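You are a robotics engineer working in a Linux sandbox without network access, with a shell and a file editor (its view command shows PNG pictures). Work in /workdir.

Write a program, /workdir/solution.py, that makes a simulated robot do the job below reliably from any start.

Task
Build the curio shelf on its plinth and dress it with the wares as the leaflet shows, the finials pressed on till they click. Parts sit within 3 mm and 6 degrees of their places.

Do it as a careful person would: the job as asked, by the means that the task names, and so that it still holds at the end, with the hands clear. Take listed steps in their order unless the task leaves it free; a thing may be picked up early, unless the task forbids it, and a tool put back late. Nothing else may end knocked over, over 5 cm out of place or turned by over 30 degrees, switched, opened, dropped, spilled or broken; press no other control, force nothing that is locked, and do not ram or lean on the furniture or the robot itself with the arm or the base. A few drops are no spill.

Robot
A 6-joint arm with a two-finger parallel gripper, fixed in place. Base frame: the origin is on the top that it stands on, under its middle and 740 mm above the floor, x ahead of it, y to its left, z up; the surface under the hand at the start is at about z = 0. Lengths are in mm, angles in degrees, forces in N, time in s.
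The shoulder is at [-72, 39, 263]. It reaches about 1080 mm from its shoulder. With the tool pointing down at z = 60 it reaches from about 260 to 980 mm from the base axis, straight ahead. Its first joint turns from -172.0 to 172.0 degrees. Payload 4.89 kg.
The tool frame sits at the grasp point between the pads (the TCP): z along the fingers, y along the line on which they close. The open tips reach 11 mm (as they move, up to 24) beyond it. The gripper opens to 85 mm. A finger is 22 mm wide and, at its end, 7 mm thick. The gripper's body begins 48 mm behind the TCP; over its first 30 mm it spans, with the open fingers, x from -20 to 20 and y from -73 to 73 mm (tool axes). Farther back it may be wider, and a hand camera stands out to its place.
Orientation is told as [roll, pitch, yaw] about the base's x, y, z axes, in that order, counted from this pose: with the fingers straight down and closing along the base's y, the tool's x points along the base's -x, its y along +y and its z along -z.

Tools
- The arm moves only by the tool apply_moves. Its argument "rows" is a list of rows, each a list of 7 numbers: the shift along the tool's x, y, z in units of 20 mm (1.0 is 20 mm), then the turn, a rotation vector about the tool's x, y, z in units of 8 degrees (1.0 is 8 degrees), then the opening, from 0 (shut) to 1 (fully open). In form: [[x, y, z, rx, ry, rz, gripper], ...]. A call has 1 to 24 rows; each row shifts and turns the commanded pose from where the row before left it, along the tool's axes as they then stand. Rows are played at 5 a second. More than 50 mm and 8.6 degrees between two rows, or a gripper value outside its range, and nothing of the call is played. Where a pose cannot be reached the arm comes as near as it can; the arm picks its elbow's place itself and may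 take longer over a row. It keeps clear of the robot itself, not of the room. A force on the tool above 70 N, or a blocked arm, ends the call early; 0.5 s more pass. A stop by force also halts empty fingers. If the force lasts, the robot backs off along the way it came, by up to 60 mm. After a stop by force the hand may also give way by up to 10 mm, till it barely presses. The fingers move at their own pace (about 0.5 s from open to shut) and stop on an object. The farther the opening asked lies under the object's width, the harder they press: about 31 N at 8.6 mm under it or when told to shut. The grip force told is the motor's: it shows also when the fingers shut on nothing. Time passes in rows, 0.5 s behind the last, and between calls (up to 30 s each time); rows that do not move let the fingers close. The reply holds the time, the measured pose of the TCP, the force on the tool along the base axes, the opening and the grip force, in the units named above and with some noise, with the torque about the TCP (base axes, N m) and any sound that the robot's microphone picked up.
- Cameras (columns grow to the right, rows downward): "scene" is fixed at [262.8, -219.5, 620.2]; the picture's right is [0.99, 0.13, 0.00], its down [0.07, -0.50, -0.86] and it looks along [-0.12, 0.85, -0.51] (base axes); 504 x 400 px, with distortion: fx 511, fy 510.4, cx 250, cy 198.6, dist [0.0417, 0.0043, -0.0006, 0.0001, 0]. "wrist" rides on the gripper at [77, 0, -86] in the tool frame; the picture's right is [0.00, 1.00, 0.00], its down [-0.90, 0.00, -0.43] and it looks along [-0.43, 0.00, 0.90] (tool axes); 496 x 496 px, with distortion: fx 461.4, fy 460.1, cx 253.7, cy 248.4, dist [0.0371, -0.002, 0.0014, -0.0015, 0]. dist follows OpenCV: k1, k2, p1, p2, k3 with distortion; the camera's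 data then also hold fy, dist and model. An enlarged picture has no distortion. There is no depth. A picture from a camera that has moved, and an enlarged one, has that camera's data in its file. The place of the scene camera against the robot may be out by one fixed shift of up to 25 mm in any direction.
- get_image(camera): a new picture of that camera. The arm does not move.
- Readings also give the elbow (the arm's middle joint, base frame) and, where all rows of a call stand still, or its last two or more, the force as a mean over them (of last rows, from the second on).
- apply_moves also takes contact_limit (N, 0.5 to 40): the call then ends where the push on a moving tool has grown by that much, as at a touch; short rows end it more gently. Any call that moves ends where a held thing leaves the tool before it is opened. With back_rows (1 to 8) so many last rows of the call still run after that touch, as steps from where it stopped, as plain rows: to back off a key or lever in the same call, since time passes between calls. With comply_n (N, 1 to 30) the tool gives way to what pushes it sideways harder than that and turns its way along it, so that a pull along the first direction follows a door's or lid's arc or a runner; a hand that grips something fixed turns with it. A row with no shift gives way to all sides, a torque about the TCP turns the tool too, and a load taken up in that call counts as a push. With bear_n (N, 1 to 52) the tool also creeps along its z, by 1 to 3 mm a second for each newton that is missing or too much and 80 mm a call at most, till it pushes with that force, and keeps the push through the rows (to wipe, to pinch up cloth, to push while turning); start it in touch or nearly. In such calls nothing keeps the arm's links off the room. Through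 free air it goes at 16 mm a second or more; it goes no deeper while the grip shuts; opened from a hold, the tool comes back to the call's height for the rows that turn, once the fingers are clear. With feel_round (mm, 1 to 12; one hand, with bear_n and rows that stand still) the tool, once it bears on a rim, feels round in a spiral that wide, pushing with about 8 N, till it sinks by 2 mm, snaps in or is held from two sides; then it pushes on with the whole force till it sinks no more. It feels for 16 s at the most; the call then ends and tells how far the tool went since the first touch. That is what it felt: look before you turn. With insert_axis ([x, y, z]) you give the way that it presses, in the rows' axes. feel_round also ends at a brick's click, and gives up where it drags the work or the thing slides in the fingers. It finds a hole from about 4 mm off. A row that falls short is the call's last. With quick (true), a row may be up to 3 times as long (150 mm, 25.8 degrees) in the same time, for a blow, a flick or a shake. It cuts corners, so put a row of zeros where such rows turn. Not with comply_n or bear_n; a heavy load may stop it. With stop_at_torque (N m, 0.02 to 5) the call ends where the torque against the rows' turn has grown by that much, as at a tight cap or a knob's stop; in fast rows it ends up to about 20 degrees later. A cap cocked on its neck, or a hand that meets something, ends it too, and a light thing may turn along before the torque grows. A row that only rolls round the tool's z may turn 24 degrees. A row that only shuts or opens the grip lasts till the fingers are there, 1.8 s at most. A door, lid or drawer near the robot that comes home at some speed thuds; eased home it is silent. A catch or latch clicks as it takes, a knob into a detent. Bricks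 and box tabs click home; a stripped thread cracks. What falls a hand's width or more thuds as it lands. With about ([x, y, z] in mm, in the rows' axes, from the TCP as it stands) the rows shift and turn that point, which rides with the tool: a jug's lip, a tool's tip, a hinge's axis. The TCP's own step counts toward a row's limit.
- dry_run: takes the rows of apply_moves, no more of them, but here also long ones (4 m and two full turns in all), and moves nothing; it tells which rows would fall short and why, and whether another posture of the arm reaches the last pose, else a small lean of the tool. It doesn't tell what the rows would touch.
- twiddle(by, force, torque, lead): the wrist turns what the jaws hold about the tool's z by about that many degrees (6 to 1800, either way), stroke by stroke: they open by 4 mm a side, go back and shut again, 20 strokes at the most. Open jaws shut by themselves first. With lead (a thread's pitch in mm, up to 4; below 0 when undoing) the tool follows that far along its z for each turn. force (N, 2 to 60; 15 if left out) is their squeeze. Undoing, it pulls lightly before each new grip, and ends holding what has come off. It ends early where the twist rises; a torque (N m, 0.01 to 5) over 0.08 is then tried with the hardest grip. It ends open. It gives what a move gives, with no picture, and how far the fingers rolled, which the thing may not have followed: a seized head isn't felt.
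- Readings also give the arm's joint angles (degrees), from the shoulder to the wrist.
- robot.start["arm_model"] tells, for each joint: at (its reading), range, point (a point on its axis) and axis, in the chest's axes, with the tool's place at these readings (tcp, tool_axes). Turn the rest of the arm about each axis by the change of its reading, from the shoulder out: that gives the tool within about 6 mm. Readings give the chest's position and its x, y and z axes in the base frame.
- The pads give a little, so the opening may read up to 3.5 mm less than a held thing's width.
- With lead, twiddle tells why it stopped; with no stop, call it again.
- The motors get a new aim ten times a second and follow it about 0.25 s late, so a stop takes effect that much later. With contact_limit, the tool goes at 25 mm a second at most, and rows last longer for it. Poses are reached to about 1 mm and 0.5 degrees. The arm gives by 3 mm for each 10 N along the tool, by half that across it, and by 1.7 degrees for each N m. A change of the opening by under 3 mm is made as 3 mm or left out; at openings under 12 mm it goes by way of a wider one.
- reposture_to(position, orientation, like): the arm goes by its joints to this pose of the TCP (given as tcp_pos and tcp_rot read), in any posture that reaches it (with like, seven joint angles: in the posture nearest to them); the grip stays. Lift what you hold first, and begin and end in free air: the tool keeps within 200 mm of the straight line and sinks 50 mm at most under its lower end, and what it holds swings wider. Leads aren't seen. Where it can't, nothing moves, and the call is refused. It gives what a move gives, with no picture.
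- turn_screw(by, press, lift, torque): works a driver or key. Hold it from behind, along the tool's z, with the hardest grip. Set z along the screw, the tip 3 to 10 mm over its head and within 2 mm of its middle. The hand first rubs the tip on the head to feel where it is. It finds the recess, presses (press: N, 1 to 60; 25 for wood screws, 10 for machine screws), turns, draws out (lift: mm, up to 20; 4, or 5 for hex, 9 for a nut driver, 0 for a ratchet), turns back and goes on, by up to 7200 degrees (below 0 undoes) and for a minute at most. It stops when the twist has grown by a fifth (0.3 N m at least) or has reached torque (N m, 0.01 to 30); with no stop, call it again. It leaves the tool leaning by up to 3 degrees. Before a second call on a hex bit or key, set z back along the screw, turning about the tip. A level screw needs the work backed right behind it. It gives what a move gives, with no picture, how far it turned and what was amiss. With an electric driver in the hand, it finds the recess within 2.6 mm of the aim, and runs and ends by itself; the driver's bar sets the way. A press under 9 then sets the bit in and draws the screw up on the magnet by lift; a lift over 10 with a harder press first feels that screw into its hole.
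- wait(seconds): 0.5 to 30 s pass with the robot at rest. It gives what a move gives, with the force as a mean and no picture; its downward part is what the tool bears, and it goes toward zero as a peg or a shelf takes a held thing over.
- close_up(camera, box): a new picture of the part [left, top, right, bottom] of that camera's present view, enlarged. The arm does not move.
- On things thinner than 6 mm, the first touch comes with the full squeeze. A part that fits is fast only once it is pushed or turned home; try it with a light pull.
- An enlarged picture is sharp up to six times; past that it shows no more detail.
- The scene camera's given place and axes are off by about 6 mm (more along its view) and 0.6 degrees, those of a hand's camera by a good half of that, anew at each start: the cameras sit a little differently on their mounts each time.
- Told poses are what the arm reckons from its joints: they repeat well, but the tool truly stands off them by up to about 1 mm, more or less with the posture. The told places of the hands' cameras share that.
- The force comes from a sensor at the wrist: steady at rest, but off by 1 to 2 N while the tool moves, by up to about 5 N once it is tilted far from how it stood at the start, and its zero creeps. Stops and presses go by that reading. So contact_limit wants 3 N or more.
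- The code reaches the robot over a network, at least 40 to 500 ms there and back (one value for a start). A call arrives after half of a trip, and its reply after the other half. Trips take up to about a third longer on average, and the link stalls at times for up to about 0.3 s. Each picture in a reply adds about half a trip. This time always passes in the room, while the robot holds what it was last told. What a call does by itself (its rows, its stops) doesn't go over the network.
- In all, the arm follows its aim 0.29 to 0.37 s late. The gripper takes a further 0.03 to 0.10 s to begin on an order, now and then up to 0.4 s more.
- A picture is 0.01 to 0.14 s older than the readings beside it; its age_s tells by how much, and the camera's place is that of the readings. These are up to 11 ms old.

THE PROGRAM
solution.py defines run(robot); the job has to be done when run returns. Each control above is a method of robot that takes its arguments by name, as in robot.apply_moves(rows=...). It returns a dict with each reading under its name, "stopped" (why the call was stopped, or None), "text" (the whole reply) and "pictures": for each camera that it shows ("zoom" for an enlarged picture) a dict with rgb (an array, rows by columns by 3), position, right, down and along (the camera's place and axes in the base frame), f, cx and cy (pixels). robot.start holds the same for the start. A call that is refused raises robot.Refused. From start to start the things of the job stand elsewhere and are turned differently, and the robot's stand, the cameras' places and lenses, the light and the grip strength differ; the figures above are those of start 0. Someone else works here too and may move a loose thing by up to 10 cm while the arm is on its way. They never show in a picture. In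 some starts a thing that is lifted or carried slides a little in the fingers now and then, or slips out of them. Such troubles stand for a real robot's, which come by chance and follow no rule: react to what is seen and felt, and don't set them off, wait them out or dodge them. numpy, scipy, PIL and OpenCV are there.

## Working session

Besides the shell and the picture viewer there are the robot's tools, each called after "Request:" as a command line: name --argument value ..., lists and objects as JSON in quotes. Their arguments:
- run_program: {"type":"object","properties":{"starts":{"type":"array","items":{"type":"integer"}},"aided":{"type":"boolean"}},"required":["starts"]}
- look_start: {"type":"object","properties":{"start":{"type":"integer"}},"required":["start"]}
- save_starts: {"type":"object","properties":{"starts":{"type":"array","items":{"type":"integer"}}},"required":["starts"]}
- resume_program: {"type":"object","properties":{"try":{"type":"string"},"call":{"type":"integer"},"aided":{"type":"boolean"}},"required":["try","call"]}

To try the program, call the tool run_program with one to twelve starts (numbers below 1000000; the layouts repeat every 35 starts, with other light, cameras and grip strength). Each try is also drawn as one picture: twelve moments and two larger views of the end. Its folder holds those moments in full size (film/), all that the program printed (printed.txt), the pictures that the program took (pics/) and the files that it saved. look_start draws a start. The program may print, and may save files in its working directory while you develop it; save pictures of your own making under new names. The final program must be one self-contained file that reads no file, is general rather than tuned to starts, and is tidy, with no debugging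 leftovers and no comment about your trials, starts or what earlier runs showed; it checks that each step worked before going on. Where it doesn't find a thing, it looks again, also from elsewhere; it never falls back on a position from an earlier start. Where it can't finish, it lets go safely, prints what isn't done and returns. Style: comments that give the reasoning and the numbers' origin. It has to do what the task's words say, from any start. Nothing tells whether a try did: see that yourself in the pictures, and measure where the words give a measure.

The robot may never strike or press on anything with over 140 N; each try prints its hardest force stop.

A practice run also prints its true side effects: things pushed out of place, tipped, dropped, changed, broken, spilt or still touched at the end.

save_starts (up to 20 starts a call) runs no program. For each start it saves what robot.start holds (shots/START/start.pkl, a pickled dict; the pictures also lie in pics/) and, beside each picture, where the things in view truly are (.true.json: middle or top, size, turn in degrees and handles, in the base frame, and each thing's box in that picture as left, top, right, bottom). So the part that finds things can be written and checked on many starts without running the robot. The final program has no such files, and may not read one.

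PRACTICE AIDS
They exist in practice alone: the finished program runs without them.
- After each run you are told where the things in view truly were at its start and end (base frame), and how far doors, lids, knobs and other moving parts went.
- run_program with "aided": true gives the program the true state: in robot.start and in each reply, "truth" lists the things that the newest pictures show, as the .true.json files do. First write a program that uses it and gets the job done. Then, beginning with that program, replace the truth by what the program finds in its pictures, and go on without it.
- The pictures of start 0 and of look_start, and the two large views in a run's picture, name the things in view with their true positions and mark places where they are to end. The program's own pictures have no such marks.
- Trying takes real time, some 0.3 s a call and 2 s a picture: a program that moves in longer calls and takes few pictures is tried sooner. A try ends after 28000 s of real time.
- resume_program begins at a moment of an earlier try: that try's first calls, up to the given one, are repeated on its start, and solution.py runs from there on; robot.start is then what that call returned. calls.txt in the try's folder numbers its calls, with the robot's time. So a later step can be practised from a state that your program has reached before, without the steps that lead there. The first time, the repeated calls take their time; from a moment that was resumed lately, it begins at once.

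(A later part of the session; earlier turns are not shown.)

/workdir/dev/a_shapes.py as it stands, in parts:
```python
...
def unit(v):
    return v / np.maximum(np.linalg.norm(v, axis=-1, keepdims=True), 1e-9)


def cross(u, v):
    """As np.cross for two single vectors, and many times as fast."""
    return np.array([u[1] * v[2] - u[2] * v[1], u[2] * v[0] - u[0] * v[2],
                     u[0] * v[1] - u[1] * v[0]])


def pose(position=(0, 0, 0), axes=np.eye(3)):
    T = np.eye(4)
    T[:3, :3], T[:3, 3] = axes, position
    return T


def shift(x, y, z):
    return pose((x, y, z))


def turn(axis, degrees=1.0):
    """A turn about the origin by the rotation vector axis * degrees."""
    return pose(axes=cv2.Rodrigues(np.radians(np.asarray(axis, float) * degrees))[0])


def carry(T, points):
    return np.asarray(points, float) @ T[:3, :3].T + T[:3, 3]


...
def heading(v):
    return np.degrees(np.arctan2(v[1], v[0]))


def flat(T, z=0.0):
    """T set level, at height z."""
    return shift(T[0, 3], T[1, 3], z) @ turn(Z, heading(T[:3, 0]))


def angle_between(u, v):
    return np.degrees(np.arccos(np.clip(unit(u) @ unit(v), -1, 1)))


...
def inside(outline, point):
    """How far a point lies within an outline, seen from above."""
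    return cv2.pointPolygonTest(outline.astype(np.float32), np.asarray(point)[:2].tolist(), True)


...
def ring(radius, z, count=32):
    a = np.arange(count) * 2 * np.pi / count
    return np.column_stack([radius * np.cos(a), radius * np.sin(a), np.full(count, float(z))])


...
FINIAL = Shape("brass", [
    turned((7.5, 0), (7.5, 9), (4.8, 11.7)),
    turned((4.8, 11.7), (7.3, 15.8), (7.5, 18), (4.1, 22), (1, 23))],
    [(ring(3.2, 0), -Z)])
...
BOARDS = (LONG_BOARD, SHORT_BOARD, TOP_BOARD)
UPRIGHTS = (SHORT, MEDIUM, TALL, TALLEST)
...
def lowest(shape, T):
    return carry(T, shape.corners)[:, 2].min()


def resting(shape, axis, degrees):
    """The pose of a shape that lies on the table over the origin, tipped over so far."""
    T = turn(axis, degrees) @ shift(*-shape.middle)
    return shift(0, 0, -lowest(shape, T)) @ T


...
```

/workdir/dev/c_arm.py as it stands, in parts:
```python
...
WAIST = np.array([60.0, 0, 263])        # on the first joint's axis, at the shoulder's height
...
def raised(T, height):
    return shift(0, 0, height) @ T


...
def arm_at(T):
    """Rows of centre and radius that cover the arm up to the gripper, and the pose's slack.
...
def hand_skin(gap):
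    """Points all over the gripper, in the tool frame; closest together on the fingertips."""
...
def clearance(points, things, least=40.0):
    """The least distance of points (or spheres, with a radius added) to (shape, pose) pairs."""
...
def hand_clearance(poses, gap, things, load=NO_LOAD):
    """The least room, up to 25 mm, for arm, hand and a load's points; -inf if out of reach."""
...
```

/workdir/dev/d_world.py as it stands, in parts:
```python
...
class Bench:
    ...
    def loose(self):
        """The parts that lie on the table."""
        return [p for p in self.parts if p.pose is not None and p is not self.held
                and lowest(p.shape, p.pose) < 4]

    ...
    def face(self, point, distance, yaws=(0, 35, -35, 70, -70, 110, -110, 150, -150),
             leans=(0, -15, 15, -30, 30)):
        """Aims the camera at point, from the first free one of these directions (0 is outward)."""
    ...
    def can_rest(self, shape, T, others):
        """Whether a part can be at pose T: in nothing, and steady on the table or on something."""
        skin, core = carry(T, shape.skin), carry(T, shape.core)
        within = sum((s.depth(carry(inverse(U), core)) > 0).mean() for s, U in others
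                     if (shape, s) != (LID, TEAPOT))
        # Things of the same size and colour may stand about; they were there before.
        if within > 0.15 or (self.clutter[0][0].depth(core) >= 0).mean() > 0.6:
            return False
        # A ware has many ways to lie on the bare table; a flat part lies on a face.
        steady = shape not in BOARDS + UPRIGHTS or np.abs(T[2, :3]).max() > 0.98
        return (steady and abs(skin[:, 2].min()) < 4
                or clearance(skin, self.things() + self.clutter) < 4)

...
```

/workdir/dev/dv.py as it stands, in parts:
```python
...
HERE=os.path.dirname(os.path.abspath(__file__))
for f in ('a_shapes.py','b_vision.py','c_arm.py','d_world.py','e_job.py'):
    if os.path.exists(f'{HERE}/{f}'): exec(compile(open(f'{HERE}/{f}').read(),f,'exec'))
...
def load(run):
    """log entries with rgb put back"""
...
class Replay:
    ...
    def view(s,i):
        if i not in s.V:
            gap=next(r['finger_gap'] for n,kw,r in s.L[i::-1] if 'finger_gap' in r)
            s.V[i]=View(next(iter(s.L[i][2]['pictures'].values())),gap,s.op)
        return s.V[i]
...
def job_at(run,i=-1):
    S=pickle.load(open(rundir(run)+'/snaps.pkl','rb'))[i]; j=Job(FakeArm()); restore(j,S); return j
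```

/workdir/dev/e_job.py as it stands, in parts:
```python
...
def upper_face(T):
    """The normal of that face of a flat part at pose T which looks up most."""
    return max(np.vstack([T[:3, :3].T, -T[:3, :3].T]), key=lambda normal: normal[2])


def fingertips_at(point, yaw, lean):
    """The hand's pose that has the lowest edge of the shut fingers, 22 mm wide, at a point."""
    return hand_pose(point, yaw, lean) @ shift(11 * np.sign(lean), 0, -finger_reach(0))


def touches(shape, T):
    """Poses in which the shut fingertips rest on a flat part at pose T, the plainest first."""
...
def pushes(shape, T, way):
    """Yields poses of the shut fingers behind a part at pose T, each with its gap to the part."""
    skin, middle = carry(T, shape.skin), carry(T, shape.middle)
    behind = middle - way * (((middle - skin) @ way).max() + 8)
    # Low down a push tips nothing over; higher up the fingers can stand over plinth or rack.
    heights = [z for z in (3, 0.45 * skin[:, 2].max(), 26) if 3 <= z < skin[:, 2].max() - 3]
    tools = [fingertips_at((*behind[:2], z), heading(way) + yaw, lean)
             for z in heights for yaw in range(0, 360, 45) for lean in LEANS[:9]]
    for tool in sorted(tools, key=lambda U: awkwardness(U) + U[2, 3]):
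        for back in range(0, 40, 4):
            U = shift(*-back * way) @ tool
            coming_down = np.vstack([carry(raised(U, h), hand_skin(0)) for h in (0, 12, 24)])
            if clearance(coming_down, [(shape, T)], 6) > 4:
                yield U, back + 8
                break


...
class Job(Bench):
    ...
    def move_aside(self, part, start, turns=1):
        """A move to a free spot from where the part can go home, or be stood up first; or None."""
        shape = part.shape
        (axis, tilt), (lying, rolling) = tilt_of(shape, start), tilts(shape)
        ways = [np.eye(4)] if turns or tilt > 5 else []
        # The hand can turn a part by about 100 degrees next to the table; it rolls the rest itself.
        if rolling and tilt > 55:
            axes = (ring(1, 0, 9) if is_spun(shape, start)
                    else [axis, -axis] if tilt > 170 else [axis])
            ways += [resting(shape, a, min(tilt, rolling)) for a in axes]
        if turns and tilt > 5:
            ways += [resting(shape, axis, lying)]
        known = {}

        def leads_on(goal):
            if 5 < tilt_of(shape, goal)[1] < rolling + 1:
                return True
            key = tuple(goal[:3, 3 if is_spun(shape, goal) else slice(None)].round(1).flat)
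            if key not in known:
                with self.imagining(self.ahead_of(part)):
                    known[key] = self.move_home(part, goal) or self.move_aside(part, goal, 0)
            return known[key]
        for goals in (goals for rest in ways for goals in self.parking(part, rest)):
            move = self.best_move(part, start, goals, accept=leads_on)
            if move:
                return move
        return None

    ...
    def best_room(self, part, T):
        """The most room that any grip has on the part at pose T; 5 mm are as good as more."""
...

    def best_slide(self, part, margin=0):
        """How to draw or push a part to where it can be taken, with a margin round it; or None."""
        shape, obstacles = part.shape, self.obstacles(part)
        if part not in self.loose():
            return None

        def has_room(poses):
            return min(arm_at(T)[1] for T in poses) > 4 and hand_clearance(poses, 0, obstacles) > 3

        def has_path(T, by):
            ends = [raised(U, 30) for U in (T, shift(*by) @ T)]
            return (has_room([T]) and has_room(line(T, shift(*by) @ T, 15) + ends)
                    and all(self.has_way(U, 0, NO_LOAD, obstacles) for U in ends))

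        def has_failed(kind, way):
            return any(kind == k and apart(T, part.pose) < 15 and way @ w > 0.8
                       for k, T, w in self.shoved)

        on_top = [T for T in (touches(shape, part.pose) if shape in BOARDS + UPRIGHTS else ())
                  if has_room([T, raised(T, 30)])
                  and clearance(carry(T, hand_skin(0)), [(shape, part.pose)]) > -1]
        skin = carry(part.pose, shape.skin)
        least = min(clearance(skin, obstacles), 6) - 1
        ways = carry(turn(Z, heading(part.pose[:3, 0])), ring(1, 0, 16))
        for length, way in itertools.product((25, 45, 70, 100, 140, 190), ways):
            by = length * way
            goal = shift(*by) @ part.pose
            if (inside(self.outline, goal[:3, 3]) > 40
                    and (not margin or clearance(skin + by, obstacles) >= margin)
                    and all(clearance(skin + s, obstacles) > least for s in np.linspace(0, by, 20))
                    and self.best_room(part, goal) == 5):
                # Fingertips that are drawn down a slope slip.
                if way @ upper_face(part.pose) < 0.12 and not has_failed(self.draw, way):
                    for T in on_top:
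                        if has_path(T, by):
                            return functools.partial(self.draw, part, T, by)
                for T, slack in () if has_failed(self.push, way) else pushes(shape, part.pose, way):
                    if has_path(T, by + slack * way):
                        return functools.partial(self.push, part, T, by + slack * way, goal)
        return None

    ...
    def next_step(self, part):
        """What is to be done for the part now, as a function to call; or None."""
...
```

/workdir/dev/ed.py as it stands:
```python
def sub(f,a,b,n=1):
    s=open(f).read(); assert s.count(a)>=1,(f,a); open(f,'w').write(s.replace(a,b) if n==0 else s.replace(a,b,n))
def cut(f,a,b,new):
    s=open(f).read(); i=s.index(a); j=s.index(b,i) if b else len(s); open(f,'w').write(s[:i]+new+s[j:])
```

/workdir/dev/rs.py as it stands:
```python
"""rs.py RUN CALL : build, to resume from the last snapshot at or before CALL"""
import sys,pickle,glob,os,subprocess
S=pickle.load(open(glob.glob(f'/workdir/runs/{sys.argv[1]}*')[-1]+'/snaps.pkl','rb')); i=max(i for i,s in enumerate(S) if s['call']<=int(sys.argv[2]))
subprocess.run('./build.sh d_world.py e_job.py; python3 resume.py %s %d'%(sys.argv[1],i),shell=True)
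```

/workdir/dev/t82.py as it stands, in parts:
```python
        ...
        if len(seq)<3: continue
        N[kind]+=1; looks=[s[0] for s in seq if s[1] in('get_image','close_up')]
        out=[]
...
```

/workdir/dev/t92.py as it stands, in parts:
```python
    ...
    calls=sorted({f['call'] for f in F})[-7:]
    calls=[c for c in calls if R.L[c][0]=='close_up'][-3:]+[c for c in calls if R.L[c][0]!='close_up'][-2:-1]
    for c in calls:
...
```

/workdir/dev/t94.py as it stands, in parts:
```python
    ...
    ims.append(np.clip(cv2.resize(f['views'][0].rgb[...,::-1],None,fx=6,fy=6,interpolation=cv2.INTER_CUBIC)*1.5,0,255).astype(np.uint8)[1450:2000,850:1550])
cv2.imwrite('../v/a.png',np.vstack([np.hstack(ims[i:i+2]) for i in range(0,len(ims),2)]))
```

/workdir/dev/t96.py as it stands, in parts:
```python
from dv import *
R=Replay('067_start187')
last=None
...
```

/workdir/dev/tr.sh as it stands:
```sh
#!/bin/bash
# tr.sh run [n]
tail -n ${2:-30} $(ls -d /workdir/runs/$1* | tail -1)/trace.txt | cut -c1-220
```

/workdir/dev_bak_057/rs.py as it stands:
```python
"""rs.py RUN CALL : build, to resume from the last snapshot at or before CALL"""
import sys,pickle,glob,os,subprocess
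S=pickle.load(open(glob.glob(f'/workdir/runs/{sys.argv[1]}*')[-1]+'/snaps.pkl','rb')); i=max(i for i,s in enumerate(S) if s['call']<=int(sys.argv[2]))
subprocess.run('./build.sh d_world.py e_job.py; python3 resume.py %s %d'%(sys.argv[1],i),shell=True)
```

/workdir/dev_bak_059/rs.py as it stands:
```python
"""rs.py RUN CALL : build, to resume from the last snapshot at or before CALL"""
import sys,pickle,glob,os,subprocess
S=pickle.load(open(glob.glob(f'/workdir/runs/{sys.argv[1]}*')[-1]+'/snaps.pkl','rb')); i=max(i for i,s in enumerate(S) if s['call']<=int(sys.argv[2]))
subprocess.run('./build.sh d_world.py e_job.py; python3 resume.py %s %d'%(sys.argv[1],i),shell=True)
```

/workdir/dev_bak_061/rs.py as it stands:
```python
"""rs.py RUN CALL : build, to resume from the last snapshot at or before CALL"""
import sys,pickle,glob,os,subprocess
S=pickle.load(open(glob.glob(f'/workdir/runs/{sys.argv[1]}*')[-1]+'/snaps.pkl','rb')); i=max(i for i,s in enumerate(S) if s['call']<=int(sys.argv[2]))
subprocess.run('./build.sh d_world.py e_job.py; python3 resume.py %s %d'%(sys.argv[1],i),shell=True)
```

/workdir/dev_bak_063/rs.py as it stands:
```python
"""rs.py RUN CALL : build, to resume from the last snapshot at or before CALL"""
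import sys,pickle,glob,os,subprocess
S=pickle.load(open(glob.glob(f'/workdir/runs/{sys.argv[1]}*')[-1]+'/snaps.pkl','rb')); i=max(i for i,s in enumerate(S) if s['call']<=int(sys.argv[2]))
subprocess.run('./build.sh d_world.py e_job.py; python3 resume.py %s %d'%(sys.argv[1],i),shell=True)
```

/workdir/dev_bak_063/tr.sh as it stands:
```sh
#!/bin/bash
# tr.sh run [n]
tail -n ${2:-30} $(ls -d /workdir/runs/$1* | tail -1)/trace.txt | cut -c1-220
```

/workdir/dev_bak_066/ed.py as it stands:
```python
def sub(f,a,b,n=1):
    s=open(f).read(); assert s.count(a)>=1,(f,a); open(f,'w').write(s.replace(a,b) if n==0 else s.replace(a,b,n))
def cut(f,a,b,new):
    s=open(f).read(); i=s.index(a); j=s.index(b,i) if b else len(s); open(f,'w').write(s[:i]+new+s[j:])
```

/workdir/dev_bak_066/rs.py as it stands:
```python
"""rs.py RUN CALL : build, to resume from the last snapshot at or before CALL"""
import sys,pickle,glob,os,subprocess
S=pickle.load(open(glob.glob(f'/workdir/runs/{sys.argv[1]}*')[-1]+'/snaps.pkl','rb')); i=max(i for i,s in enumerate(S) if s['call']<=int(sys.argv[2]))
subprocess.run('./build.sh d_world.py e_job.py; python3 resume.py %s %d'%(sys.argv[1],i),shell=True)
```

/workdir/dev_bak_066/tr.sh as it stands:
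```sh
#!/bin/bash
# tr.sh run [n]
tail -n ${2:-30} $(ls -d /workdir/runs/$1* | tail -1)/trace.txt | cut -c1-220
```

```bash
cd /workdir/dev; cat > t97.py <<'E'
from dv import *
R=Replay('067_start187')
cs=[i for i,(n,k,r) in enumerate(R.L) if n in('get_image','close_up') and 1027<i<=1092]
print(cs)
ims=[]
for i in cs[:24]:
    im=cv2.resize(R.view(i).rgb[...,::-1],(300,300)); cv2.putText(im,str(i),(5,20),0,.6,(0,255,255),2); ims.append(im)
while len(ims)%6: ims.append(ims[0]*0)
cv2.imwrite('../v/a.png',np.vstack([np.hstack(ims[i:i+6]) for i in range(0,len(ims),6)]))
for n,k,r in R.L[1020:1030]: print(n,r.get('text','')[-200:] if 'sound' in r.get('text','') or 'thud' in r.get('text','') else '')
E
OMP_NUM_THREADS=1 python3 t97.py
```

```text
[1031, 1034, 1037, 1040, 1043, 1046, 1049, 1052, 1055, 1058, 1061, 1064, 1067, 1070, 1073, 1076, 1079, 1082, 1085, 1088, 1091]
apply_moves 
apply_moves 
close_up 
apply_moves 
apply_moves 
close_up 
dry_run 
apply_moves 
elbow: [111.8, -203.0, 633.0]
joints allow a turn about the tool's z of: [180.0, -160.0]
chest position: [0.1, -0.1, 263.0]
chest axes: [[1.0, 0.0, 0.0], [0.0, 1.0, 0.0], [0.0, 0.0, 1.0]]
heard: thud
apply_moves 
dry_run 
```

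View /workdir/v/a.png

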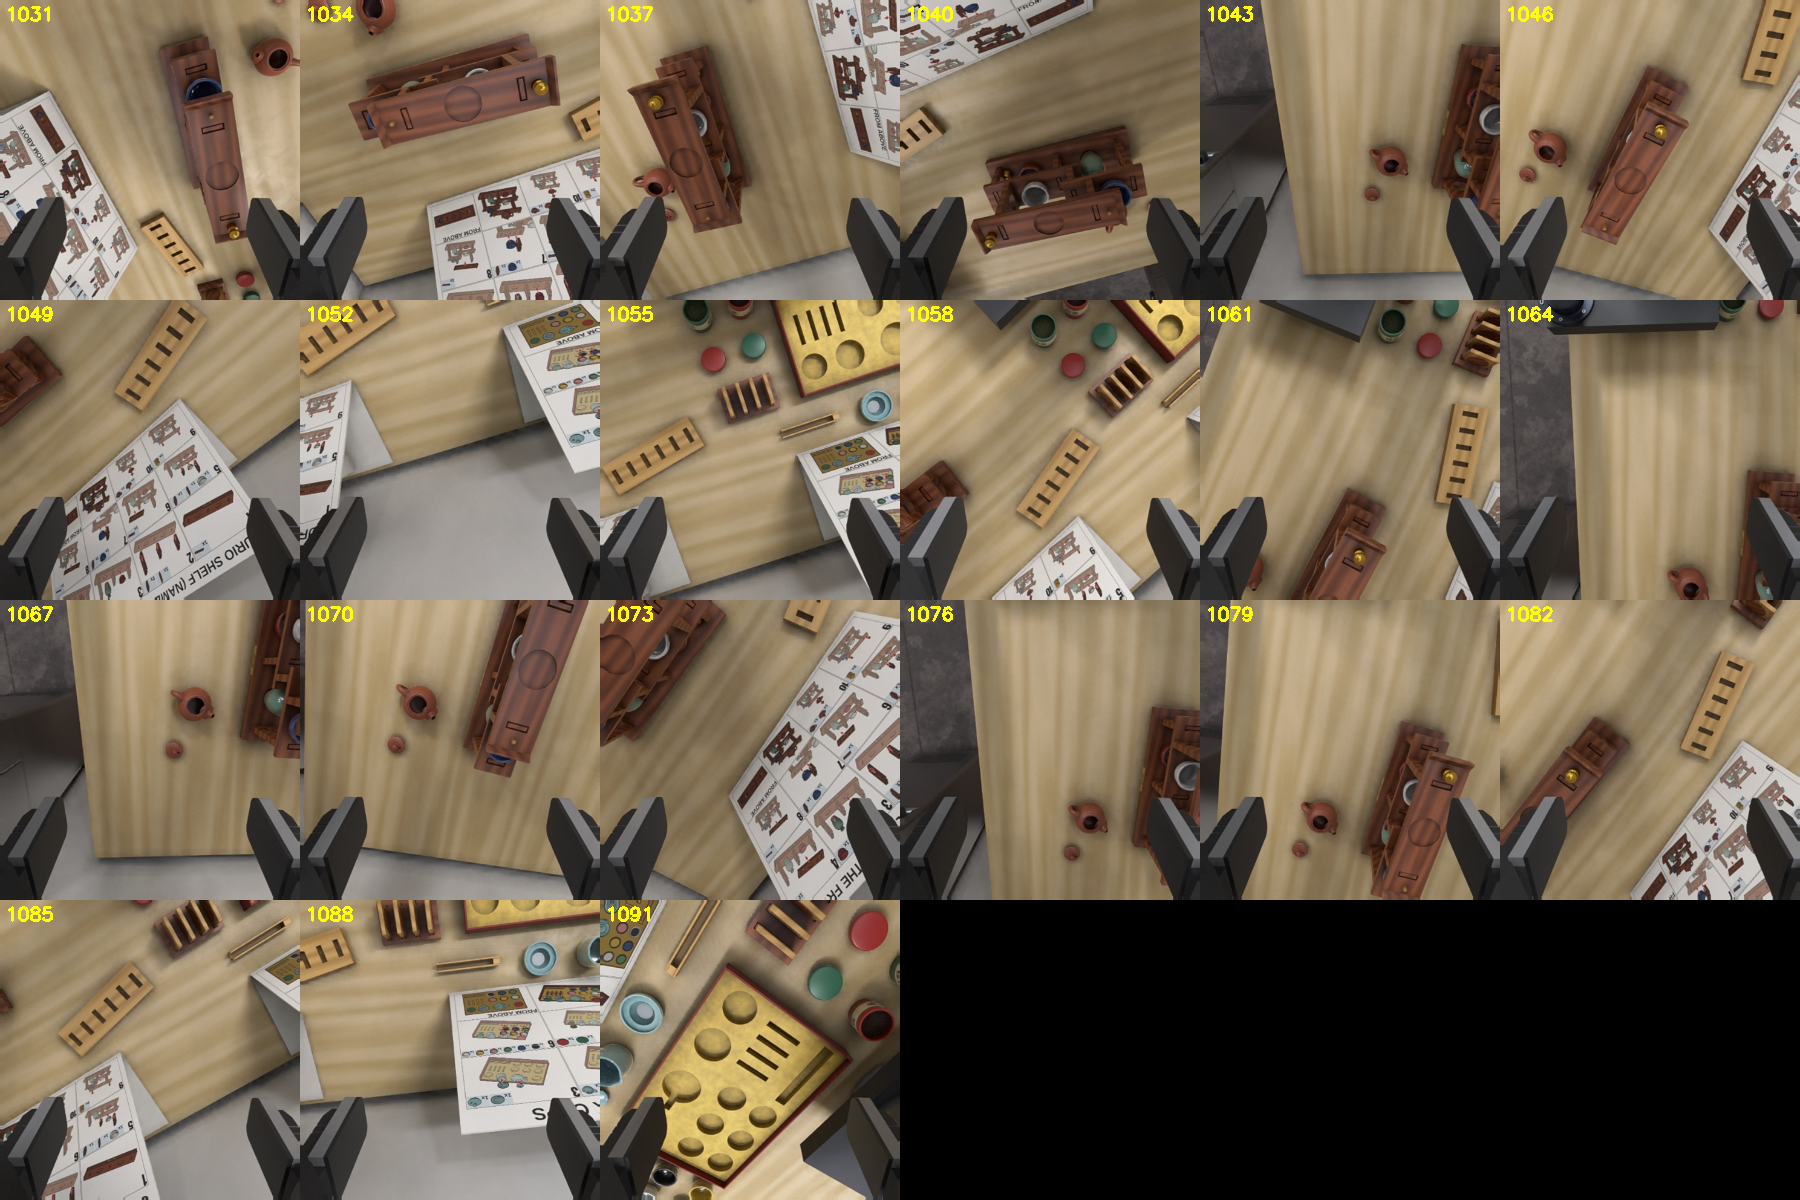

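```bash
cd /workdir/dev; cat > /tmp/e.py <<'E'
import sys; sys.path.insert(0,'/workdir/dev')
from ed import *
sub('d_world.py','''        # A ware has many ways to lie on the bare table; a flat part lies on a face.
''','''        if shape is FINIAL and T[2, 2] < -0.7:      # it can't stand on its dome
            return False
        # A ware has many ways to lie on the bare table; a flat part lies on a face.
''')
sub('e_job.py','''            ways += [resting(shape, axis, lying)]
''','''            ways += [resting(shape, axis, lying)]
            if shape in UPRIGHTS and abs(start[2, 1]) > 0.7:    # on its long edge, as it is now
                ways += [resting(shape, X, 90 * np.sign(start[2, 1]))]
''')
sub('e_job.py','''def fingertips_at(point, yaw, lean):
''','''def toppled(shape, T):
    """The pose of a flat part at T once it lies on a face on the table."""
    normal, middle = T[:3, 0 if shape in UPRIGHTS else 2], carry(T, shape.middle)
    normal = normal * np.copysign(1, normal[2])
    laid = turn(unit(cross(normal, Z)), angle_between(normal, Z)) @ pose(axes=T[:3, :3])
    laid = laid @ shift(*-shape.middle)
    return shift(*middle[:2], -lowest(shape, laid)) @ laid


def fingertips_at(point, yaw, lean):
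''')
sub('e_job.py','''    # Low down a push tips nothing over; higher up the fingers can stand over plinth or rack.
    heights = [z for z in (3, 0.45 * skin[:, 2].max(), 26) if 3 <= z < skin[:, 2].max() - 3]
''','''    # Low down a push tips nothing over; higher up the fingers can stand over plinth or rack.
    low, top = max(0, skin[:, 2].min()), skin[:, 2].max()
    heights = [z for z in (low + 3, 0.55 * low + 0.45 * top, 26) if low + 3 <= z < top - 3]
    if shape in BOARDS + UPRIGHTS and abs(way @ T[:3, 0 if shape in UPRIGHTS else 2]) > 0.7:
        heights = [top - 10]        # one that stands on its edge is to fall flat
''')
cut('e_job.py','''    def best_slide(self, part, margin=0):''','''        def has_room(poses):''','''    def best_slide(self, part, margin=0):
        """How to draw or push a part to where it can be taken, with a margin round it; or None."""
        shape, obstacles = part.shape, self.obstacles(part)
        if lowest(shape, part.pose) > 35:       # it may come down from plinth or rack, no farther
            return None

''')
cut('e_job.py','''        on_top = [T for T in (touches(shape''','''                # Fingertips that are drawn down''','''        def frees(by):
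            """Whether the part can be taken after the shift: as it lies now, or else flat."""
            goal = shift(*by) @ part.pose
            ends = [goal] + ([toppled(shape, goal)] if flat_part and top > 25 else [])
            return any(clearance(carry(T, shape.skin), obstacles) > (margin or least)
                       and self.best_room(part, T) == 5 for T in ends)

        flat_part, skin = shape in BOARDS + UPRIGHTS, carry(part.pose, shape.skin)
        top, least = skin[:, 2].max(), min(clearance(skin, obstacles), 6) - 1
        on_top = [T for T in (touches(shape, part.pose) if flat_part else ())
                  if has_room([T, raised(T, 30)])
                  and clearance(carry(T, hand_skin(0)), [(shape, part.pose)]) > -1]
        ways = carry(turn(Z, heading(part.pose[:3, 2 if shape in UPRIGHTS else 0])), ring(1, 0, 16))
        for length, way in itertools.product((25, 45, 70, 100, 140, 190, 250), ways):
            by = length * way
            goal = shift(*by) @ part.pose
            if (inside(self.outline, goal[:3, 3]) > 40
                    and all(clearance(skin + s, obstacles) > least for s in np.linspace(0, by, 20))
                    and frees(by)):
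''')
E
python3 /tmp/e.py; cat > t96.py <<'E'
from dv import *
for s,name in ((188,'tallest upright'),(195,'tallest upright'),(185,'top board'),(193,'long board')):
    j=job_at(f'067_start{s}',-1)
    p=[p for p in j.parts if p.name==name][0]
    t=time.time(); st=j.next_step(p); P=inverse(j.plinth.pose)
    print(s,st and st.func.__name__,round(time.time()-t))
    if st and st.func.__name__=='bring': print('  ',st.args[0].name,st.args[1][:3],st.args[2][:3].round(1).tolist(),st.args[3].__name__)
    elif st: print('  ',st.args[0].name,(P@st.args[1])[:3].round(1).tolist(),P[:3,:3]@st.args[2])
    st=j.best_slide(p)
    if st: print('  slide',st.func.__name__,(P@st.args[1])[:3].round(1).tolist(),P[:3,:3]@st.args[2])
E
OMP_NUM_THREADS=1 python3 t96.py; grep -n "^def unit" -A4 a_shapes.py;  grep -n "^def turn(" -A4 a_shapes.py
```

```text
188 bring 1
   tallest upright (15, 10, 26) [[-0.9, 0.0, -0.5, 579.4], [-0.5, -0.0, 0.9, -373.5], [0.0, 1.0, 0.0, 29.0]] put_aside
  slide draw [[-0.9, -0.5, 0.0, -115.4], [-0.5, 0.9, -0.0, 351.9], [0.0, -0.0, -1.0, 81.4]] [ 18.38 -16.95   0.03]
195 bring 1
   tallest upright (15, 10, 26) [[-0.5, -0.0, -0.9, 579.7], [0.9, -0.0, -0.5, 597.4], [0.0, -1.0, 0.0, 29.0]] put_aside
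  slide draw [[-0.9, -0.4, 0.0, -188.1], [-0.4, 0.9, -0.0, 47.8], [0.0, -0.0, -1.0, 81.9]] [69.72  6.28 -0.01]
185 None 412
193 draw 56
   long board [[-0.0, 1.0, 0.0, -45.4], [1.0, 0.0, 0.0, 81.5], [0.0, 0.0, -1.0, 60.3]] [140.    -1.13   0.28]
  slide draw [[-0.0, 1.0, 0.0, -45.4], [1.0, 0.0, 0.0, 81.5], [0.0, 0.0, -1.0, 60.3]] [140.    -1.13   0.28]
28:def unit(v):
29-    return v / np.maximum(np.linalg.norm(v, axis=-1, keepdims=True), 1e-9)
30-
31-
32-def cross(u, v):
48:def turn(axis, degrees=1.0):
49-    """A turn about the origin by the rotation vector axis * degrees."""
50-    return pose(axes=cv2.Rodrigues(np.radians(np.asarray(axis, float) * degrees))[0])
51-
52-
```

```bash
cd /workdir/dev; cat > t96.py <<'E'
from dv import *
j=job_at('067_start185',-1); part=j.parts[12]; shape=part.shape; P=inverse(j.plinth.pose)
obstacles=j.obstacles(part); skin=carry(part.pose,shape.skin); least=min(clearance(skin, obstacles), 6) - 1
print(least,[(p.name,(P@p.pose)[:2,3].round()) for p in j.loose()], carry(P,np.c_[j.outline,[0]*4]).round(), carry(P,WAIST))
ways = carry(turn(Z, heading(part.pose[:3, 0])), ring(1, 0, 16))
for way in ways:
  for length in (25,70,140,190,250,300):
    by=length*way; goal=shift(*by)@part.pose; T=toppled(shape,goal)
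    c=min(clearance(skin + s, obstacles) for s in np.linspace(0, by, 20))
    if c>least: print((P[:3,:3]@by).round(),round(inside(j.outline, goal[:3, 3])),round(clearance(carry(T,shape.skin),obstacles),1),j.best_room(part,T),round(way@upper_face(part.pose),2))
def has_room(poses):
    return min(arm_at(T)[1] for T in poses) > 4 and hand_clearance(poses, 0, obstacles) > 3
tt=touches(shape,part.pose)
a=[T for T in tt if has_room([T, raised(T, 30)])]
print(len(tt),len(a),sorted(round(clearance(carry(T, hand_skin(0)), [(shape, part.pose)]),1) for T in a)[-10:])
for way in ways[[0,8]]:
    print([( (P@T)[:3,3].round(),has_room([T])) for T,s in pushes(shape,part.pose,way) if has_room([T])][:4])
E
OMP_NUM_THREADS=1 python3 t96.py
```

```text
-1.011499986099679 [('top board', array([-20., -61.])), ('left finial', array([267.,  15.])), ('right finial', array([ 325., -193.])), ('teapot', array([ 163., -263.])), ('lid', array([ 143., -168.]))] [[  99.  878.   -2.]
 [-575.  436.    1.]
 [  45. -510.    1.]
 [ 719.  -68.   -2.]] [-424.97  357.27  263.55]
[-25.   0.   0.] 171 -6.2 0 -0.0
[-70.   0.   0.] 133 -6.0 5 -0.0
[-140.    0.    0.] 75 -6.1 5 -0.0
[-190.    0.    0.] 33 -6.2 5 -0.0
[-250.    0.    1.] -17 12.8 5 -0.0
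[-300.    0.    1.] -59 13.4 5 -0.0
[-23. -10.   0.] 167 3.3 0 0.17
[-65. -27.   0.] 123 20.5 5 0.17
[-129.  -53.    0.] 54 40.0 5 0.17
[-176.  -72.    1.] 5 40.0 5 0.17
[-18. -18.   0.] 167 11.4 0 0.31
[-50. -49.   0.] 123 40.0 5 0.31
[-99. -99.   0.] 55 40.0 5 0.31
[-135. -134.    1.] 6 40.0 5 0.31
[-10. -23.   0.] 171 16.9 0 0.4
[-27. -65.   0.] 134 40.0 5 0.4
[ -54. -129.    0.] 76 40.0 5 0.4
[ -73. -175.    1.] 35 40.0 5 0.4
[ -96. -231.    1.] -15 23.2 5 0.4
[ -0. -25.   0.] 178 18.8 0 0.44
[ -0. -70.   0.] 153 33.4 5 0.44
[  -0. -140.    0.] 115 33.9 5 0.44
[  -0. -190.    0.] 87 36.8 5 0.44
[  -0. -250.    1.] 54 40.0 5 0.44
[  -0. -300.    1.] 27 40.0 5 0.44
[ 10. -23.   0.] 187 16.9 0 0.4
[ 27. -65.   0.] 179 9.1 5 0.4
[ 18. -18.  -0.] 197 11.5 0 0.31
[ 49. -50.  -0.] 206 7.4 5 0.31
[ 23. -10.  -0.] 206 3.4 0 0.17
[ 65. -27.  -0.] 231 20.7 2.96202785514064 0.17
[129. -54.  -0.] 270 2.9 5 0.17
[25. -0. -0.] 213 -6.2 0 0.0
[70. -0. -0.] 250 -6.1 0 0.0
[140.  -0.  -0.] 309 -6.0 5 0.0
[190.  -0.  -0.] 307 -5.9 5 0.0
[250.  -0.  -1.] 274 -5.8 5 0.0
[300.  -0.  -1.] 246 23.1 5 0.0
972 99 [np.float64(-0.7), np.float64(-0.7), np.float64(-0.7), np.float64(-0.7), np.float64(-0.6), np.float64(-0.6), np.float64(-0.6), np.float64(-0.6), np.float64(-0.6), np.float64(-0.6)]
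[(array([120., -69.,  29.]), np.True_), (array([112., -70.,  29.]), np.True_), (array([112., -65.,  29.]), np.True_), (array([123., -71.,  28.]), np.True_)]
[(array([-168.,  -65.,   27.]), np.True_), (array([-168.,  -71.,   29.]), np.True_), (array([-154.,  -65.,   29.]), np.True_), (array([-154.,  -65.,   29.]), np.True_)]
```

```bash
cd /workdir/dev; cat > /tmp/e.py <<'E'
import sys; sys.path.insert(0,'/workdir/dev')
from ed import *
sub('e_job.py','''        for length, way in itertools.product((25, 45, 70, 100, 140, 190, 250), ways):
''','''        # A board that leans on the plinth has to go its whole length, and half of the plinth's.
        for length, way in itertools.product((25, 45, 70, 100, 140, 190, 250, 310), ways):
''')
E
python3 /tmp/e.py; cat > t96.py <<'E'
from dv import *
for s,name in ((185,'top board'),):
    j=job_at(f'067_start{s}',-1)
    p=[p for p in j.parts if p.name==name][0]
    import cProfile,pstats
    pr=cProfile.Profile(); pr.enable()
    t=time.time(); st=j.next_step(p); P=inverse(j.plinth.pose); pr.disable()
    print(s,st and st.func.__name__,round(time.time()-t))
    if st and st.func.__name__=='bring': print('  ',st.args[0].name,st.args[1][:3],st.args[2][:3].round(1).tolist(),st.args[3].__name__)
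    elif st: print('  ',st.args[0].name,(P@st.args[1])[:3].round(1).tolist(),P[:3,:3]@st.args[2])
    pstats.Stats(pr).sort_stats('cumtime').print_stats(14)
E
OMP_NUM_THREADS=1 python3 t96.py | cut -c1-150; for s in 185 188 189 193 195; do python3 - <<E
import pickle
print($s,[x['call'] for x in pickle.load(open('/workdir/runs/067_start$s/snaps.pkl','rb'))][-6:])
E
done
```

```text
185 draw 75
   top board [[0.2, 1.0, 0.1, -20.9], [0.8, -0.2, 0.6, -91.1], [0.6, -0.0, -0.8, 37.3]] [310.    -0.45  -0.81]
         46996328 function calls (46912625 primitive calls) in 75.016 seconds

   Ordered by: cumulative time
   List reduced from 257 to 14 due to restriction <14>

   ncalls  tottime  percall  cumtime  percall filename:lineno(function)
        1    0.000    0.000   75.016   75.016 e_job.py:390(next_step)
        1    0.023    0.023   71.697   71.697 e_job.py:305(best_slide)
   152/71    0.001    0.000   54.891    0.773 {built-in method builtins.any}
       82    0.075    0.001   54.801    0.668 e_job.py:294(best_room)
       47    0.001    0.000   54.762    1.165 e_job.py:323(frees)
      141    0.001    0.000   54.750    0.388 e_job.py:327(<genexpr>)
    10997    3.388    0.000   44.518    0.004 c_arm.py:118(hand_clearance)
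    49170    0.252    0.000   35.794    0.001 e_job.py:173(grip_room)
   258829    4.084    0.000   24.780    0.000 c_arm.py:107(clearance)
    70261    3.746    0.000   19.299    0.000 c_arm.py:56(arm_at)
  1302314   15.810    0.000   18.738    0.000 c_arm.py:101(box_distances)
       83    0.002    0.000   14.327    0.173 d_world.py:224(has_way)
      151    0.028    0.000   14.299    0.095 c_arm.py:165(routes)
       48    0.001    0.000   14.196    0.296 e_job.py:188(grip_has_ways)


185 [517, 619, 635, 671, 686, 691]
188 [115, 169, 199, 212, 252, 257]
189 [550, 585, 605, 618, 645, 688]
193 [239, 267, 283, 319, 331, 333]
195 [77, 111, 141, 153, 203]
```

```bash
cd /workdir/dev; python3 rs.py 067_start185 686
```

```text
/workdir/runs/067_start185 686 12
```

Request:
resume_program --try "067_start185" --call 686 --aided true

```text
start 185: the program ran to its end; ended at 1633 s after 452 calls; force stops 0; side effects: none; picture: runs/068_start185/film.png
truly, at the start (base frame, mm): shelf plinth middle [322.0, 490.0, 11.0], turned 101.0 degrees; medium upright middle [-66.0, 476.0, 48.0], turned 27.0 degrees; medium upright middle [-9.0, 505.0, 48.0], turned 27.0 degrees; tallest upright middle [-123.0, 446.0, 73.0], turned 27.0 degrees; short upright middle [19.0, 520.0, 38.0], turned 27.0 degrees; tall upright middle [-95.0, 461.0, 63.0], turned 27.0 degrees; short upright middle [-38.0, 490.0, 38.0], turned 27.0 degrees; long shelf board middle [355.0, 851.0, 5.0], turned 40.0 degrees; short shelf board middle [238.0, 872.0, 5.0], turned 43.0 degrees; top shelf board middle [97.0, 678.0, 9.0], turned 40.0 degrees; show cup middle [148.0, 582.0, 14.0], turned -131.0 degrees; show cup middle [107.0, 432.0, 14.0], turned -51.0 degrees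; show cup middle [51.0, 378.0, 14.0], turned -97.0 degrees; bud vase middle [121.0, 319.0, 40.0], turned -169.0 degrees; show teapot middle [554.0, 707.0, 25.0], turned -149.0 degrees; show teapot lid middle [460.0, 664.0, 14.0], turned 40.0 degrees
truly, at the end (base frame, mm): shelf plinth middle [322.0, 490.0, 11.0], turned 101.0 degrees; medium upright middle [346.0, 373.0, 52.0], turned -78.0 degrees; medium upright middle [322.0, 490.0, 52.0], turned 101.0 degrees; tallest upright middle [298.0, 608.0, 77.0], turned 103.0 degrees; short upright middle [313.0, 542.0, 162.0], turned 101.0 degrees; tall upright middle [341.0, 401.0, 137.0], turned -79.0 degrees; short upright middle [318.0, 514.0, 112.0], turned 102.0 degrees; long shelf board middle [332.0, 444.0, 87.0], turned 101.0 degrees; short shelf board middle [308.0, 562.0, 137.0], turned 102.0 degrees; top shelf board middle [327.0, 471.0, 191.0], turned -79.0 degrees; show cup middle [334.0, 432.0, 33.0], turned -130.0 degrees; show cup middle [332.0, 447.0, 103.0], turned 164.0 degrees; show cup middle [305.0, 577.0, 153.0], turned 102.0 degrees; bud vase middle [310.0, 551.0, 59.0], turned -147.0 degrees; show teapot middle [328.0, 465.0, 214.0], turned 101.0 degrees; show teapot lid middle [328.0, 471.0, 243.0], turned 49.0 degrees
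Trying again: the top board isn't where it was.
The shelf is built and dressed.
calls 453 real 527 cpu 165
```

```bash
cd /workdir/dev; python3 rs.py 067_start193 331
```

```text
/workdir/runs/067_start193 331 5
```

Request:
resume_program --try "067_start193" --call 331 --aided true

```text
start 193: the program ran to its end; ended at 715 s after 70 calls; force stops 0; side effects: none; picture: runs/069_start193/film.png
truly, at the start (base frame, mm): shelf plinth middle [146.0, -458.0, 11.0], turned -1.0 degrees; medium upright middle [409.0, -295.0, 48.0], turned -74.0 degrees; medium upright middle [426.0, -357.0, 48.0], turned -74.0 degrees; tallest upright middle [391.0, -234.0, 73.0], turned -74.0 degrees; short upright middle [435.0, -388.0, 38.0], turned -74.0 degrees; tall upright middle [400.0, -265.0, 63.0], turned -74.0 degrees; short upright middle [417.0, -326.0, 38.0], turned -74.0 degrees; long shelf board middle [257.0, -826.0, 5.0], turned 97.0 degrees; short shelf board middle [376.0, -809.0, 5.0], turned -125.0 degrees; top shelf board middle [368.0, -563.0, 9.0], turned -90.0 degrees; show cup middle [279.0, -235.0, 14.0], turned -142.0 degrees; show cup middle [141.0, -267.0, 14.0], turned 105.0 degrees; show cup middle [126.0, -350.0, 14.0], turned -107.0 degrees; bud vase middle [291.0, -322.0, 40.0], turned 111.0 degrees; show teapot middle [81.0, -753.0, 25.0], turned -22.0 degrees; show teapot lid middle [372.0, -924.0, 14.0], turned -173.0 degrees
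truly, at the end (base frame, mm): shelf plinth middle [146.0, -458.0, 11.0], turned -1.0 degrees; medium upright middle [26.0, -456.0, 52.0], turned -1.0 degrees; medium upright middle [146.0, -458.0, 52.0], turned 179.0 degrees; tallest upright middle [265.0, -460.0, 77.0], turned -1.0 degrees; short upright middle [435.0, -388.0, 38.0], turned -74.0 degrees; tall upright middle [400.0, -265.0, 63.0], turned -74.0 degrees; short upright middle [417.0, -326.0, 38.0], turned -74.0 degrees; long shelf board middle [168.0, -402.0, 19.0], turned -1.0 degrees; short shelf board middle [376.0, -809.0, 5.0], turned -125.0 degrees; top shelf board middle [368.0, -563.0, 9.0], turned -90.0 degrees; show cup middle [87.0, -457.0, 33.0], turned 136.0 degrees; show cup middle [141.0, -267.0, 14.0], turned 105.0 degrees; show cup middle [132.0, -330.0, 14.0], turned -110.0 degrees; bud vase middle [208.0, -460.0, 59.0], turned 168.0 degrees; show teapot middle [81.0, -753.0, 25.0], turned -22.0 degrees; show teapot lid middle [372.0, -924.0, 14.0], turned -173.0 degrees
Trying again: the long board isn't where it was.
Stopping: there is no way to take the long board.
Not in place: long board, tall upright, white cup, lower short upright, short board, upper short upright, blue cup, top board, left finial, right finial, teapot, lid.
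calls 71 real 228 cpu 178
```

```bash
cd /workdir/dev; python3 rs.py 067_start195 153
```

```text
/workdir/runs/067_start195 153 2
```

Request:
resume_program --try "067_start195" --call 153 --aided true

```text
start 195: the program ran to its end; ended at 1305 s after 672 calls; force stops 0; side effects: none; picture: runs/070_start195/film.png
truly, at the start (base frame, mm): shelf plinth middle [256.0, 624.0, 11.0], turned 36.0 degrees; medium upright middle [-27.0, 510.0, 48.0], turned 46.0 degrees; medium upright middle [17.0, 556.0, 48.0], turned 46.0 degrees; tallest upright middle [-71.0, 464.0, 73.0], turned 46.0 degrees; short upright middle [39.0, 579.0, 38.0], turned 46.0 degrees; tall upright middle [-49.0, 487.0, 63.0], turned 46.0 degrees; short upright middle [-5.0, 533.0, 38.0], turned 46.0 degrees; long shelf board middle [322.0, 845.0, 5.0], turned 45.0 degrees; short shelf board middle [247.0, 884.0, 5.0], turned 45.0 degrees; top shelf board middle [153.0, 687.0, 9.0], turned 41.0 degrees; show cup middle [283.0, 481.0, 14.0], turned 171.0 degrees; show cup middle [-101.0, 555.0, 14.0], turned 78.0 degrees; show cup middle [225.0, 409.0, 14.0], turned -43.0 degrees; bud vase middle [79.0, 473.0, 40.0], turned -180.0 degrees; show teapot middle [436.0, 837.0, 25.0], turned -138.0 degrees; show teapot lid middle [372.0, 587.0, 14.0], turned 67.0 degrees
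truly, at the end (base frame, mm): shelf plinth middle [256.0, 624.0, 11.0], turned 36.0 degrees; medium upright middle [159.0, 554.0, 52.0], turned -144.0 degrees; medium upright middle [256.0, 624.0, 52.0], turned 36.0 degrees; tallest upright middle [353.0, 694.0, 77.0], turned -144.0 degrees; short upright middle [298.0, 655.0, 162.0], turned 36.0 degrees; tall upright middle [182.0, 570.0, 137.0], turned 36.0 degrees; short upright middle [275.0, 638.0, 112.0], turned 35.0 degrees; long shelf board middle [217.0, 596.0, 87.0], turned 36.0 degrees; short shelf board middle [315.0, 667.0, 137.0], turned 35.0 degrees; top shelf board middle [240.0, 613.0, 191.0], turned 36.0 degrees; show cup middle [208.0, 589.0, 33.0], turned -174.0 degrees; show cup middle [220.0, 598.0, 103.0], turned 172.0 degrees; show cup middle [327.0, 676.0, 153.0], turned -41.0 degrees; bud vase middle [306.0, 661.0, 59.0], turned 176.0 degrees; show teapot middle [235.0, 609.0, 214.0], turned 36.0 degrees; show teapot lid middle [240.0, 612.0, 243.0], turned 40.0 degrees
The shelf is built and dressed.
calls 673 real 639 cpu 156
```

```bash
cd /workdir/dev; ./tr.sh 069_start193 2000 >/dev/null 2>&1; grep -vE "anyhow|  check" ../runs/069_start193/trace.txt | cut -c1-150 | awk 'NR<8 || NR%3==0 || NR>36' | head -50; ./tr.sh 068_start185 2000 >/dev/null 2>&1; grep -E "==|FOUND|TROUB" ../runs/068_start185/trace.txt | head -8 | cut -c1-170; cat > t96.py <<'E'
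from dv import *
j=job_at('069_start193',-1); part=j.parts[5]; shape=part.shape; P=inverse(j.plinth.pose)
obstacles=j.obstacles(part); skin=carry(part.pose,shape.skin); least=min(clearance(skin, obstacles), 6) - 1
print((P@part.pose)[:3],least,[(p.name,(P@p.pose)[:2,3].round()) for p in j.loose()], carry(P,np.c_[j.outline,[0]*4]).round(), carry(P,WAIST),(P@j.rack.pose)[:2].round(1))
ways = carry(turn(Z, heading(part.pose[:3, 0])), ring(1, 0, 16))
for way in ways[[0,8]]:
  for length in (25,70,140,190,250,310):
    by=length*way; goal=shift(*by)@part.pose; T=toppled(shape,goal)
    c=min(clearance(skin + s, obstacles) for s in np.linspace(0, by, 20))
    print((P[:3,:3]@by).round(),round(c,1),round(inside(j.outline, goal[:3, 3])),round(clearance(carry(T,shape.skin),obstacles),1),j.best_room(part,T),round(way@upper_face(part.pose),2))
def has_room(poses):
    return min(arm_at(T)[1] for T in poses) > 4 and hand_clearance(poses, 0, obstacles) > 3
tt=touches(shape,part.pose)
a=[T for T in tt if has_room([T, raised(T, 30)])]
print(len(tt),len(a))
E
OMP_NUM_THREADS=1 python3 t96.py
```

```text
[1] == slide long board [  99.63 -397.27   24.95] [ 100.1  -375.     63.58] [139.97  -3.11   0.  ] [  0.  90. -15.]
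[4]  refit long board [ 0.19  0.38  0.18 -0.01  0.13 -0.09] 0.99 0.98203397 648.41
[5]   slide 3 [-0.1   0.15  3.26] [0. 0. 0.]
[6]   slide 1.60 [-0.    0.35  2.06] [-0.3  0.6  0.4]
[7]   slide 0.28 [-0.    0.35 -0.04] [-0.4  0.3  0.3]
[8]   slide -1.06 [ 0.4  -0.15 -0.64] [0.  0.6 0.3]
[9]   slide -2.40 [ 0.1  -0.55 -1.54] [-1.3  0.5  2.5]
[11]   slide -4.10 [ 3.5  -0.35 -1.84] [-3.3 -0.4  4.1]
[14]   slide -6.12 [19.4  -1.05 -6.44] [-1.1 -0.6 -0.6]
[17]   slide -10.70 [ 33.9   -0.95 -10.84] [-1.1  0.1 -0.1]
[20]   slide -15.06 [ 47.9   -1.25 -15.04] [-0.6 -0.6  0.1]
[23]   slide -19.40 [ 62.1   -1.35 -19.44] [-0.9  0.4  0.7]
[26]   slide -21.88 [ 76.8   -1.65 -20.04] [-3.7  3.4  8.6]
[29]   slide -22.44 [ 91.6   -2.65 -21.04] [-3.1  1.2  5.1]
[32]   slide -22.96 [105.7   -2.35 -21.44] [-5.   1.9  6.9]
[35]   slide -23.02 [120.1   -3.05 -21.34] [-2.8  2.   5.4]
[38]   slide -21.80 [134.6   -2.85 -21.64] [-3.8  1.6  4.3]
[40] == long board put_home [ 239.13 -400.26   25.16] [  96.36 -456.41   82.42] [ 16. 109. -61.] [  4. 114. -79.]
[43]  refit long board [-0.56  0.32 -0.04 -0.   -0.02 -0.07] 0.11 0.39564022 515.08
[43] TROUBLE the long board isn't where it was 
[56] near long board [ 239.13 -400.69   30.14] 4
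[68] close long board [ 165.81 -401.13   18.96] 4
[68] FOUND long board [ 166.35 -400.95   19.14] [-0.   -0.51  0.86] 0.97
[68] STOP 
[4] == slide top board [386.49 482.19  12.4 ] [416.22 487.3   39.93] [-62.8  303.57   0.  ] [31. 71. 28.]
[107] FOUND top board [385.05 569.62  17.82] [-0.06  0.17 -0.98] 0.59
[107] == top board put_aside [386.63 570.02  29.67] [128.3  367.98 108.67] [ 41. 127. -47.] [-32. 128.  44.]
[110] TROUBLE the top board isn't where it was 
[135] FOUND top board [412.64 530.69  21.54] [-0.07 -0.16  0.98] 0.93
[135] == top board put_home [411.07 530.36  12.57] [326.99 469.49 181.79] [ 9. 77. 94.] [  5.  96. -53.]
[173] == left finial put_aside [253.   748.29   7.42] [161.65 354.65   7.5 ] [-0. 90. 96.] [ -0.  90. -36.]
[209] == left finial put_aside [156.81 354.8    7.45] [161.65 366.15   0.  ] [ 42. 107. -18.] [ 20. 131. 118.]
[[ 1.    0.    0.   21.32]
 [-0.    0.86  0.51 54.  ]
 [-0.   -0.51  0.86 14.8 ]] -0.812288319304038 [('long board', array([21., 54.])), ('white cup', array([ -8., 191.])), ('short board', array([ 235., -347.])), ('blue cup', array([-22., 108.])), ('top board', array([ 224., -101.])), ('left finial', array([  17., -145.])), ('right finial', array([  34., -468.])), ('teapot', array([ -56., -298.])), ('lid', array([ 233., -462.]))] [[-306. -566.   -2.]
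 [ 535. -566.   -0.]
 [ 534.  566.    2.]
 [-307.  566.   -0.]] [-91.2  455.56 263.21] [[  0.3   1.   -0.  265. ]
 [ -1.    0.3  -0.  151. ]]
[25. -0.  0.] -0.7 353 -8.7 0 0.0
[70. -0.  0.] -0.7 398 -8.4 5 0.0
[140.  -1.   0.] -0.9 373 -8.6 4.997597657450527 0.0
[190.  -1.   0.] -8.9 323 -8.7 5 0.0
[250.  -1.   1.] -8.9 263 -8.0 0 0.0
[310.  -1.   1.] -38.2 203 -10.0 0 0.0
[-25.   0.  -0.] 0.1 303 -8.6 0 -0.0
[-70.   0.  -0.] 0.0 258 -8.5 0 -0.0
[-140.    1.   -0.] 0.0 188 -8.4 0 -0.0
[-190.    1.   -0.] 0.0 138 -8.3 0 -0.0
[-250.    1.   -1.] 0.0 78 -6.3 0 -0.0
[-310.    1.   -1.] 0.0 18 0.0 0 -0.0
972 151
```

```bash
cd /workdir/dev; cat > /tmp/e.py <<'E'
import sys; sys.path.insert(0,'/workdir/dev')
from ed import *
cut('e_job.py','''        def frees(by):''','''                for T, slack in () if''','''        def frees(by):
            """Whether the part comes to lie flat by the shift, or can be taken after it."""
            goal = shift(*by) @ part.pose
            if flat_part and (propped or abs(unit(by) @ face_normal(shape, goal)) > 0.7):
                if clearance(carry(toppled(shape, goal), shape.skin), obstacles) > 3:
                    return True
            return (clearance(skin + by, obstacles) > (margin or least)
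                    and self.best_room(part, goal) == 5)

        flat_part, skin = shape in BOARDS + UPRIGHTS, carry(part.pose, shape.skin)
        propped = np.abs(part.pose[2, :3]).max() < 0.995 or lowest(shape, part.pose) > 4
        least = min(clearance(skin, obstacles), 6) - 1
        on_top = [T for T in (touches(shape, part.pose) if flat_part else ())
                  if has_room([T, raised(T, 30)])
                  and clearance(carry(T, hand_skin(0)), [(shape, part.pose)]) > -1]
        # Fingertips that are drawn down a slope slip, unless they bear where the part is propped.
        high_up = [T for T in on_top if carry(T, hand_skin(0))[:, 2].min() > skin[:, 2].max() - 8]
        ways = carry(turn(Z, heading(part.pose[:3, 2 if shape in UPRIGHTS else 0])), ring(1, 0, 16))
        # A board that leans on the plinth may have to go its whole length and half of the plinth's.
        for length, way in itertools.product((25, 45, 70, 100, 140, 190, 250, 310), ways):
            by = length * way
            goal = shift(*by) @ part.pose
            if (inside(self.outline, goal[:3, 3]) > 40
                    and all(clearance(skin + s, obstacles) > least for s in np.linspace(0, by, 20))
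                    and frees(by)):
                for T in on_top if way @ upper_face(part.pose) < 0.12 else high_up:
                    if not has_failed(self.draw, way) and has_path(T, by):
                        return functools.partial(self.draw, part, T, by)
''')
sub('e_job.py','''def toppled(shape, T):
    """The pose of a flat part at T once it lies on a face on the table."""
    normal, middle = T[:3, 0 if shape in UPRIGHTS else 2], carry(T, shape.middle)
    normal = normal * np.copysign(1, normal[2])
''','''def face_normal(shape, T):
    """The normal of that broad face of a flat part at pose T which doesn't look down."""
    normal = T[:3, 0 if shape in UPRIGHTS else 2]
    return normal * np.copysign(1, normal[2])


def toppled(shape, T):
    """The pose of a flat part at T once it lies on a broad face on the table."""
    normal, middle = face_normal(shape, T), carry(T, shape.middle)
''')
sub('e_job.py','''abs(way @ T[:3, 0 if shape in UPRIGHTS else 2]) > 0.7:''','''abs(way @ face_normal(shape, T)) > 0.7:''')
E
python3 /tmp/e.py; cat > t96.py <<'E'
from dv import *
for s,name in (('067_start185','top board'),('069_start193','long board'),('067_start193','long board')):
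    j=job_at(s,-1)
    p=[p for p in j.parts if p.name==name][0]
    t=time.time(); st=j.next_step(p); P=inverse(j.plinth.pose)
    print(s,st and st.func.__name__,round(time.time()-t))
    if st and st.func.__name__=='bring': print('  ',st.args[0].name,st.args[1][:3],st.args[2][:3].round(1).tolist(),st.args[3].__name__)
    elif st: print('  ',st.args[0].name,(P@st.args[1])[:3].round(1).tolist(),P[:3,:3]@st.args[2])
E
OMP_NUM_THREADS=1 python3 t96.py | cut -c1-150
```

```text
067_start185 draw 24
   top board [[0.2, 1.0, 0.1, -20.9], [0.8, -0.2, 0.6, -91.1], [0.6, -0.0, -0.8, 37.3]] [310.    -0.45  -0.81]
069_start193 bring 11
   blue cup (0, 48, 64) [[0.5, -0.9, 0.0, 548.5], [0.9, 0.5, 0.0, -205.5], [0.0, 0.0, 1.0, 0.0]] put_aside
067_start193 draw 61
   long board [[-0.0, 1.0, 0.0, -45.4], [1.0, 0.0, 0.0, 81.5], [0.0, 0.0, -1.0, 60.3]] [140.    -1.13   0.28]
```

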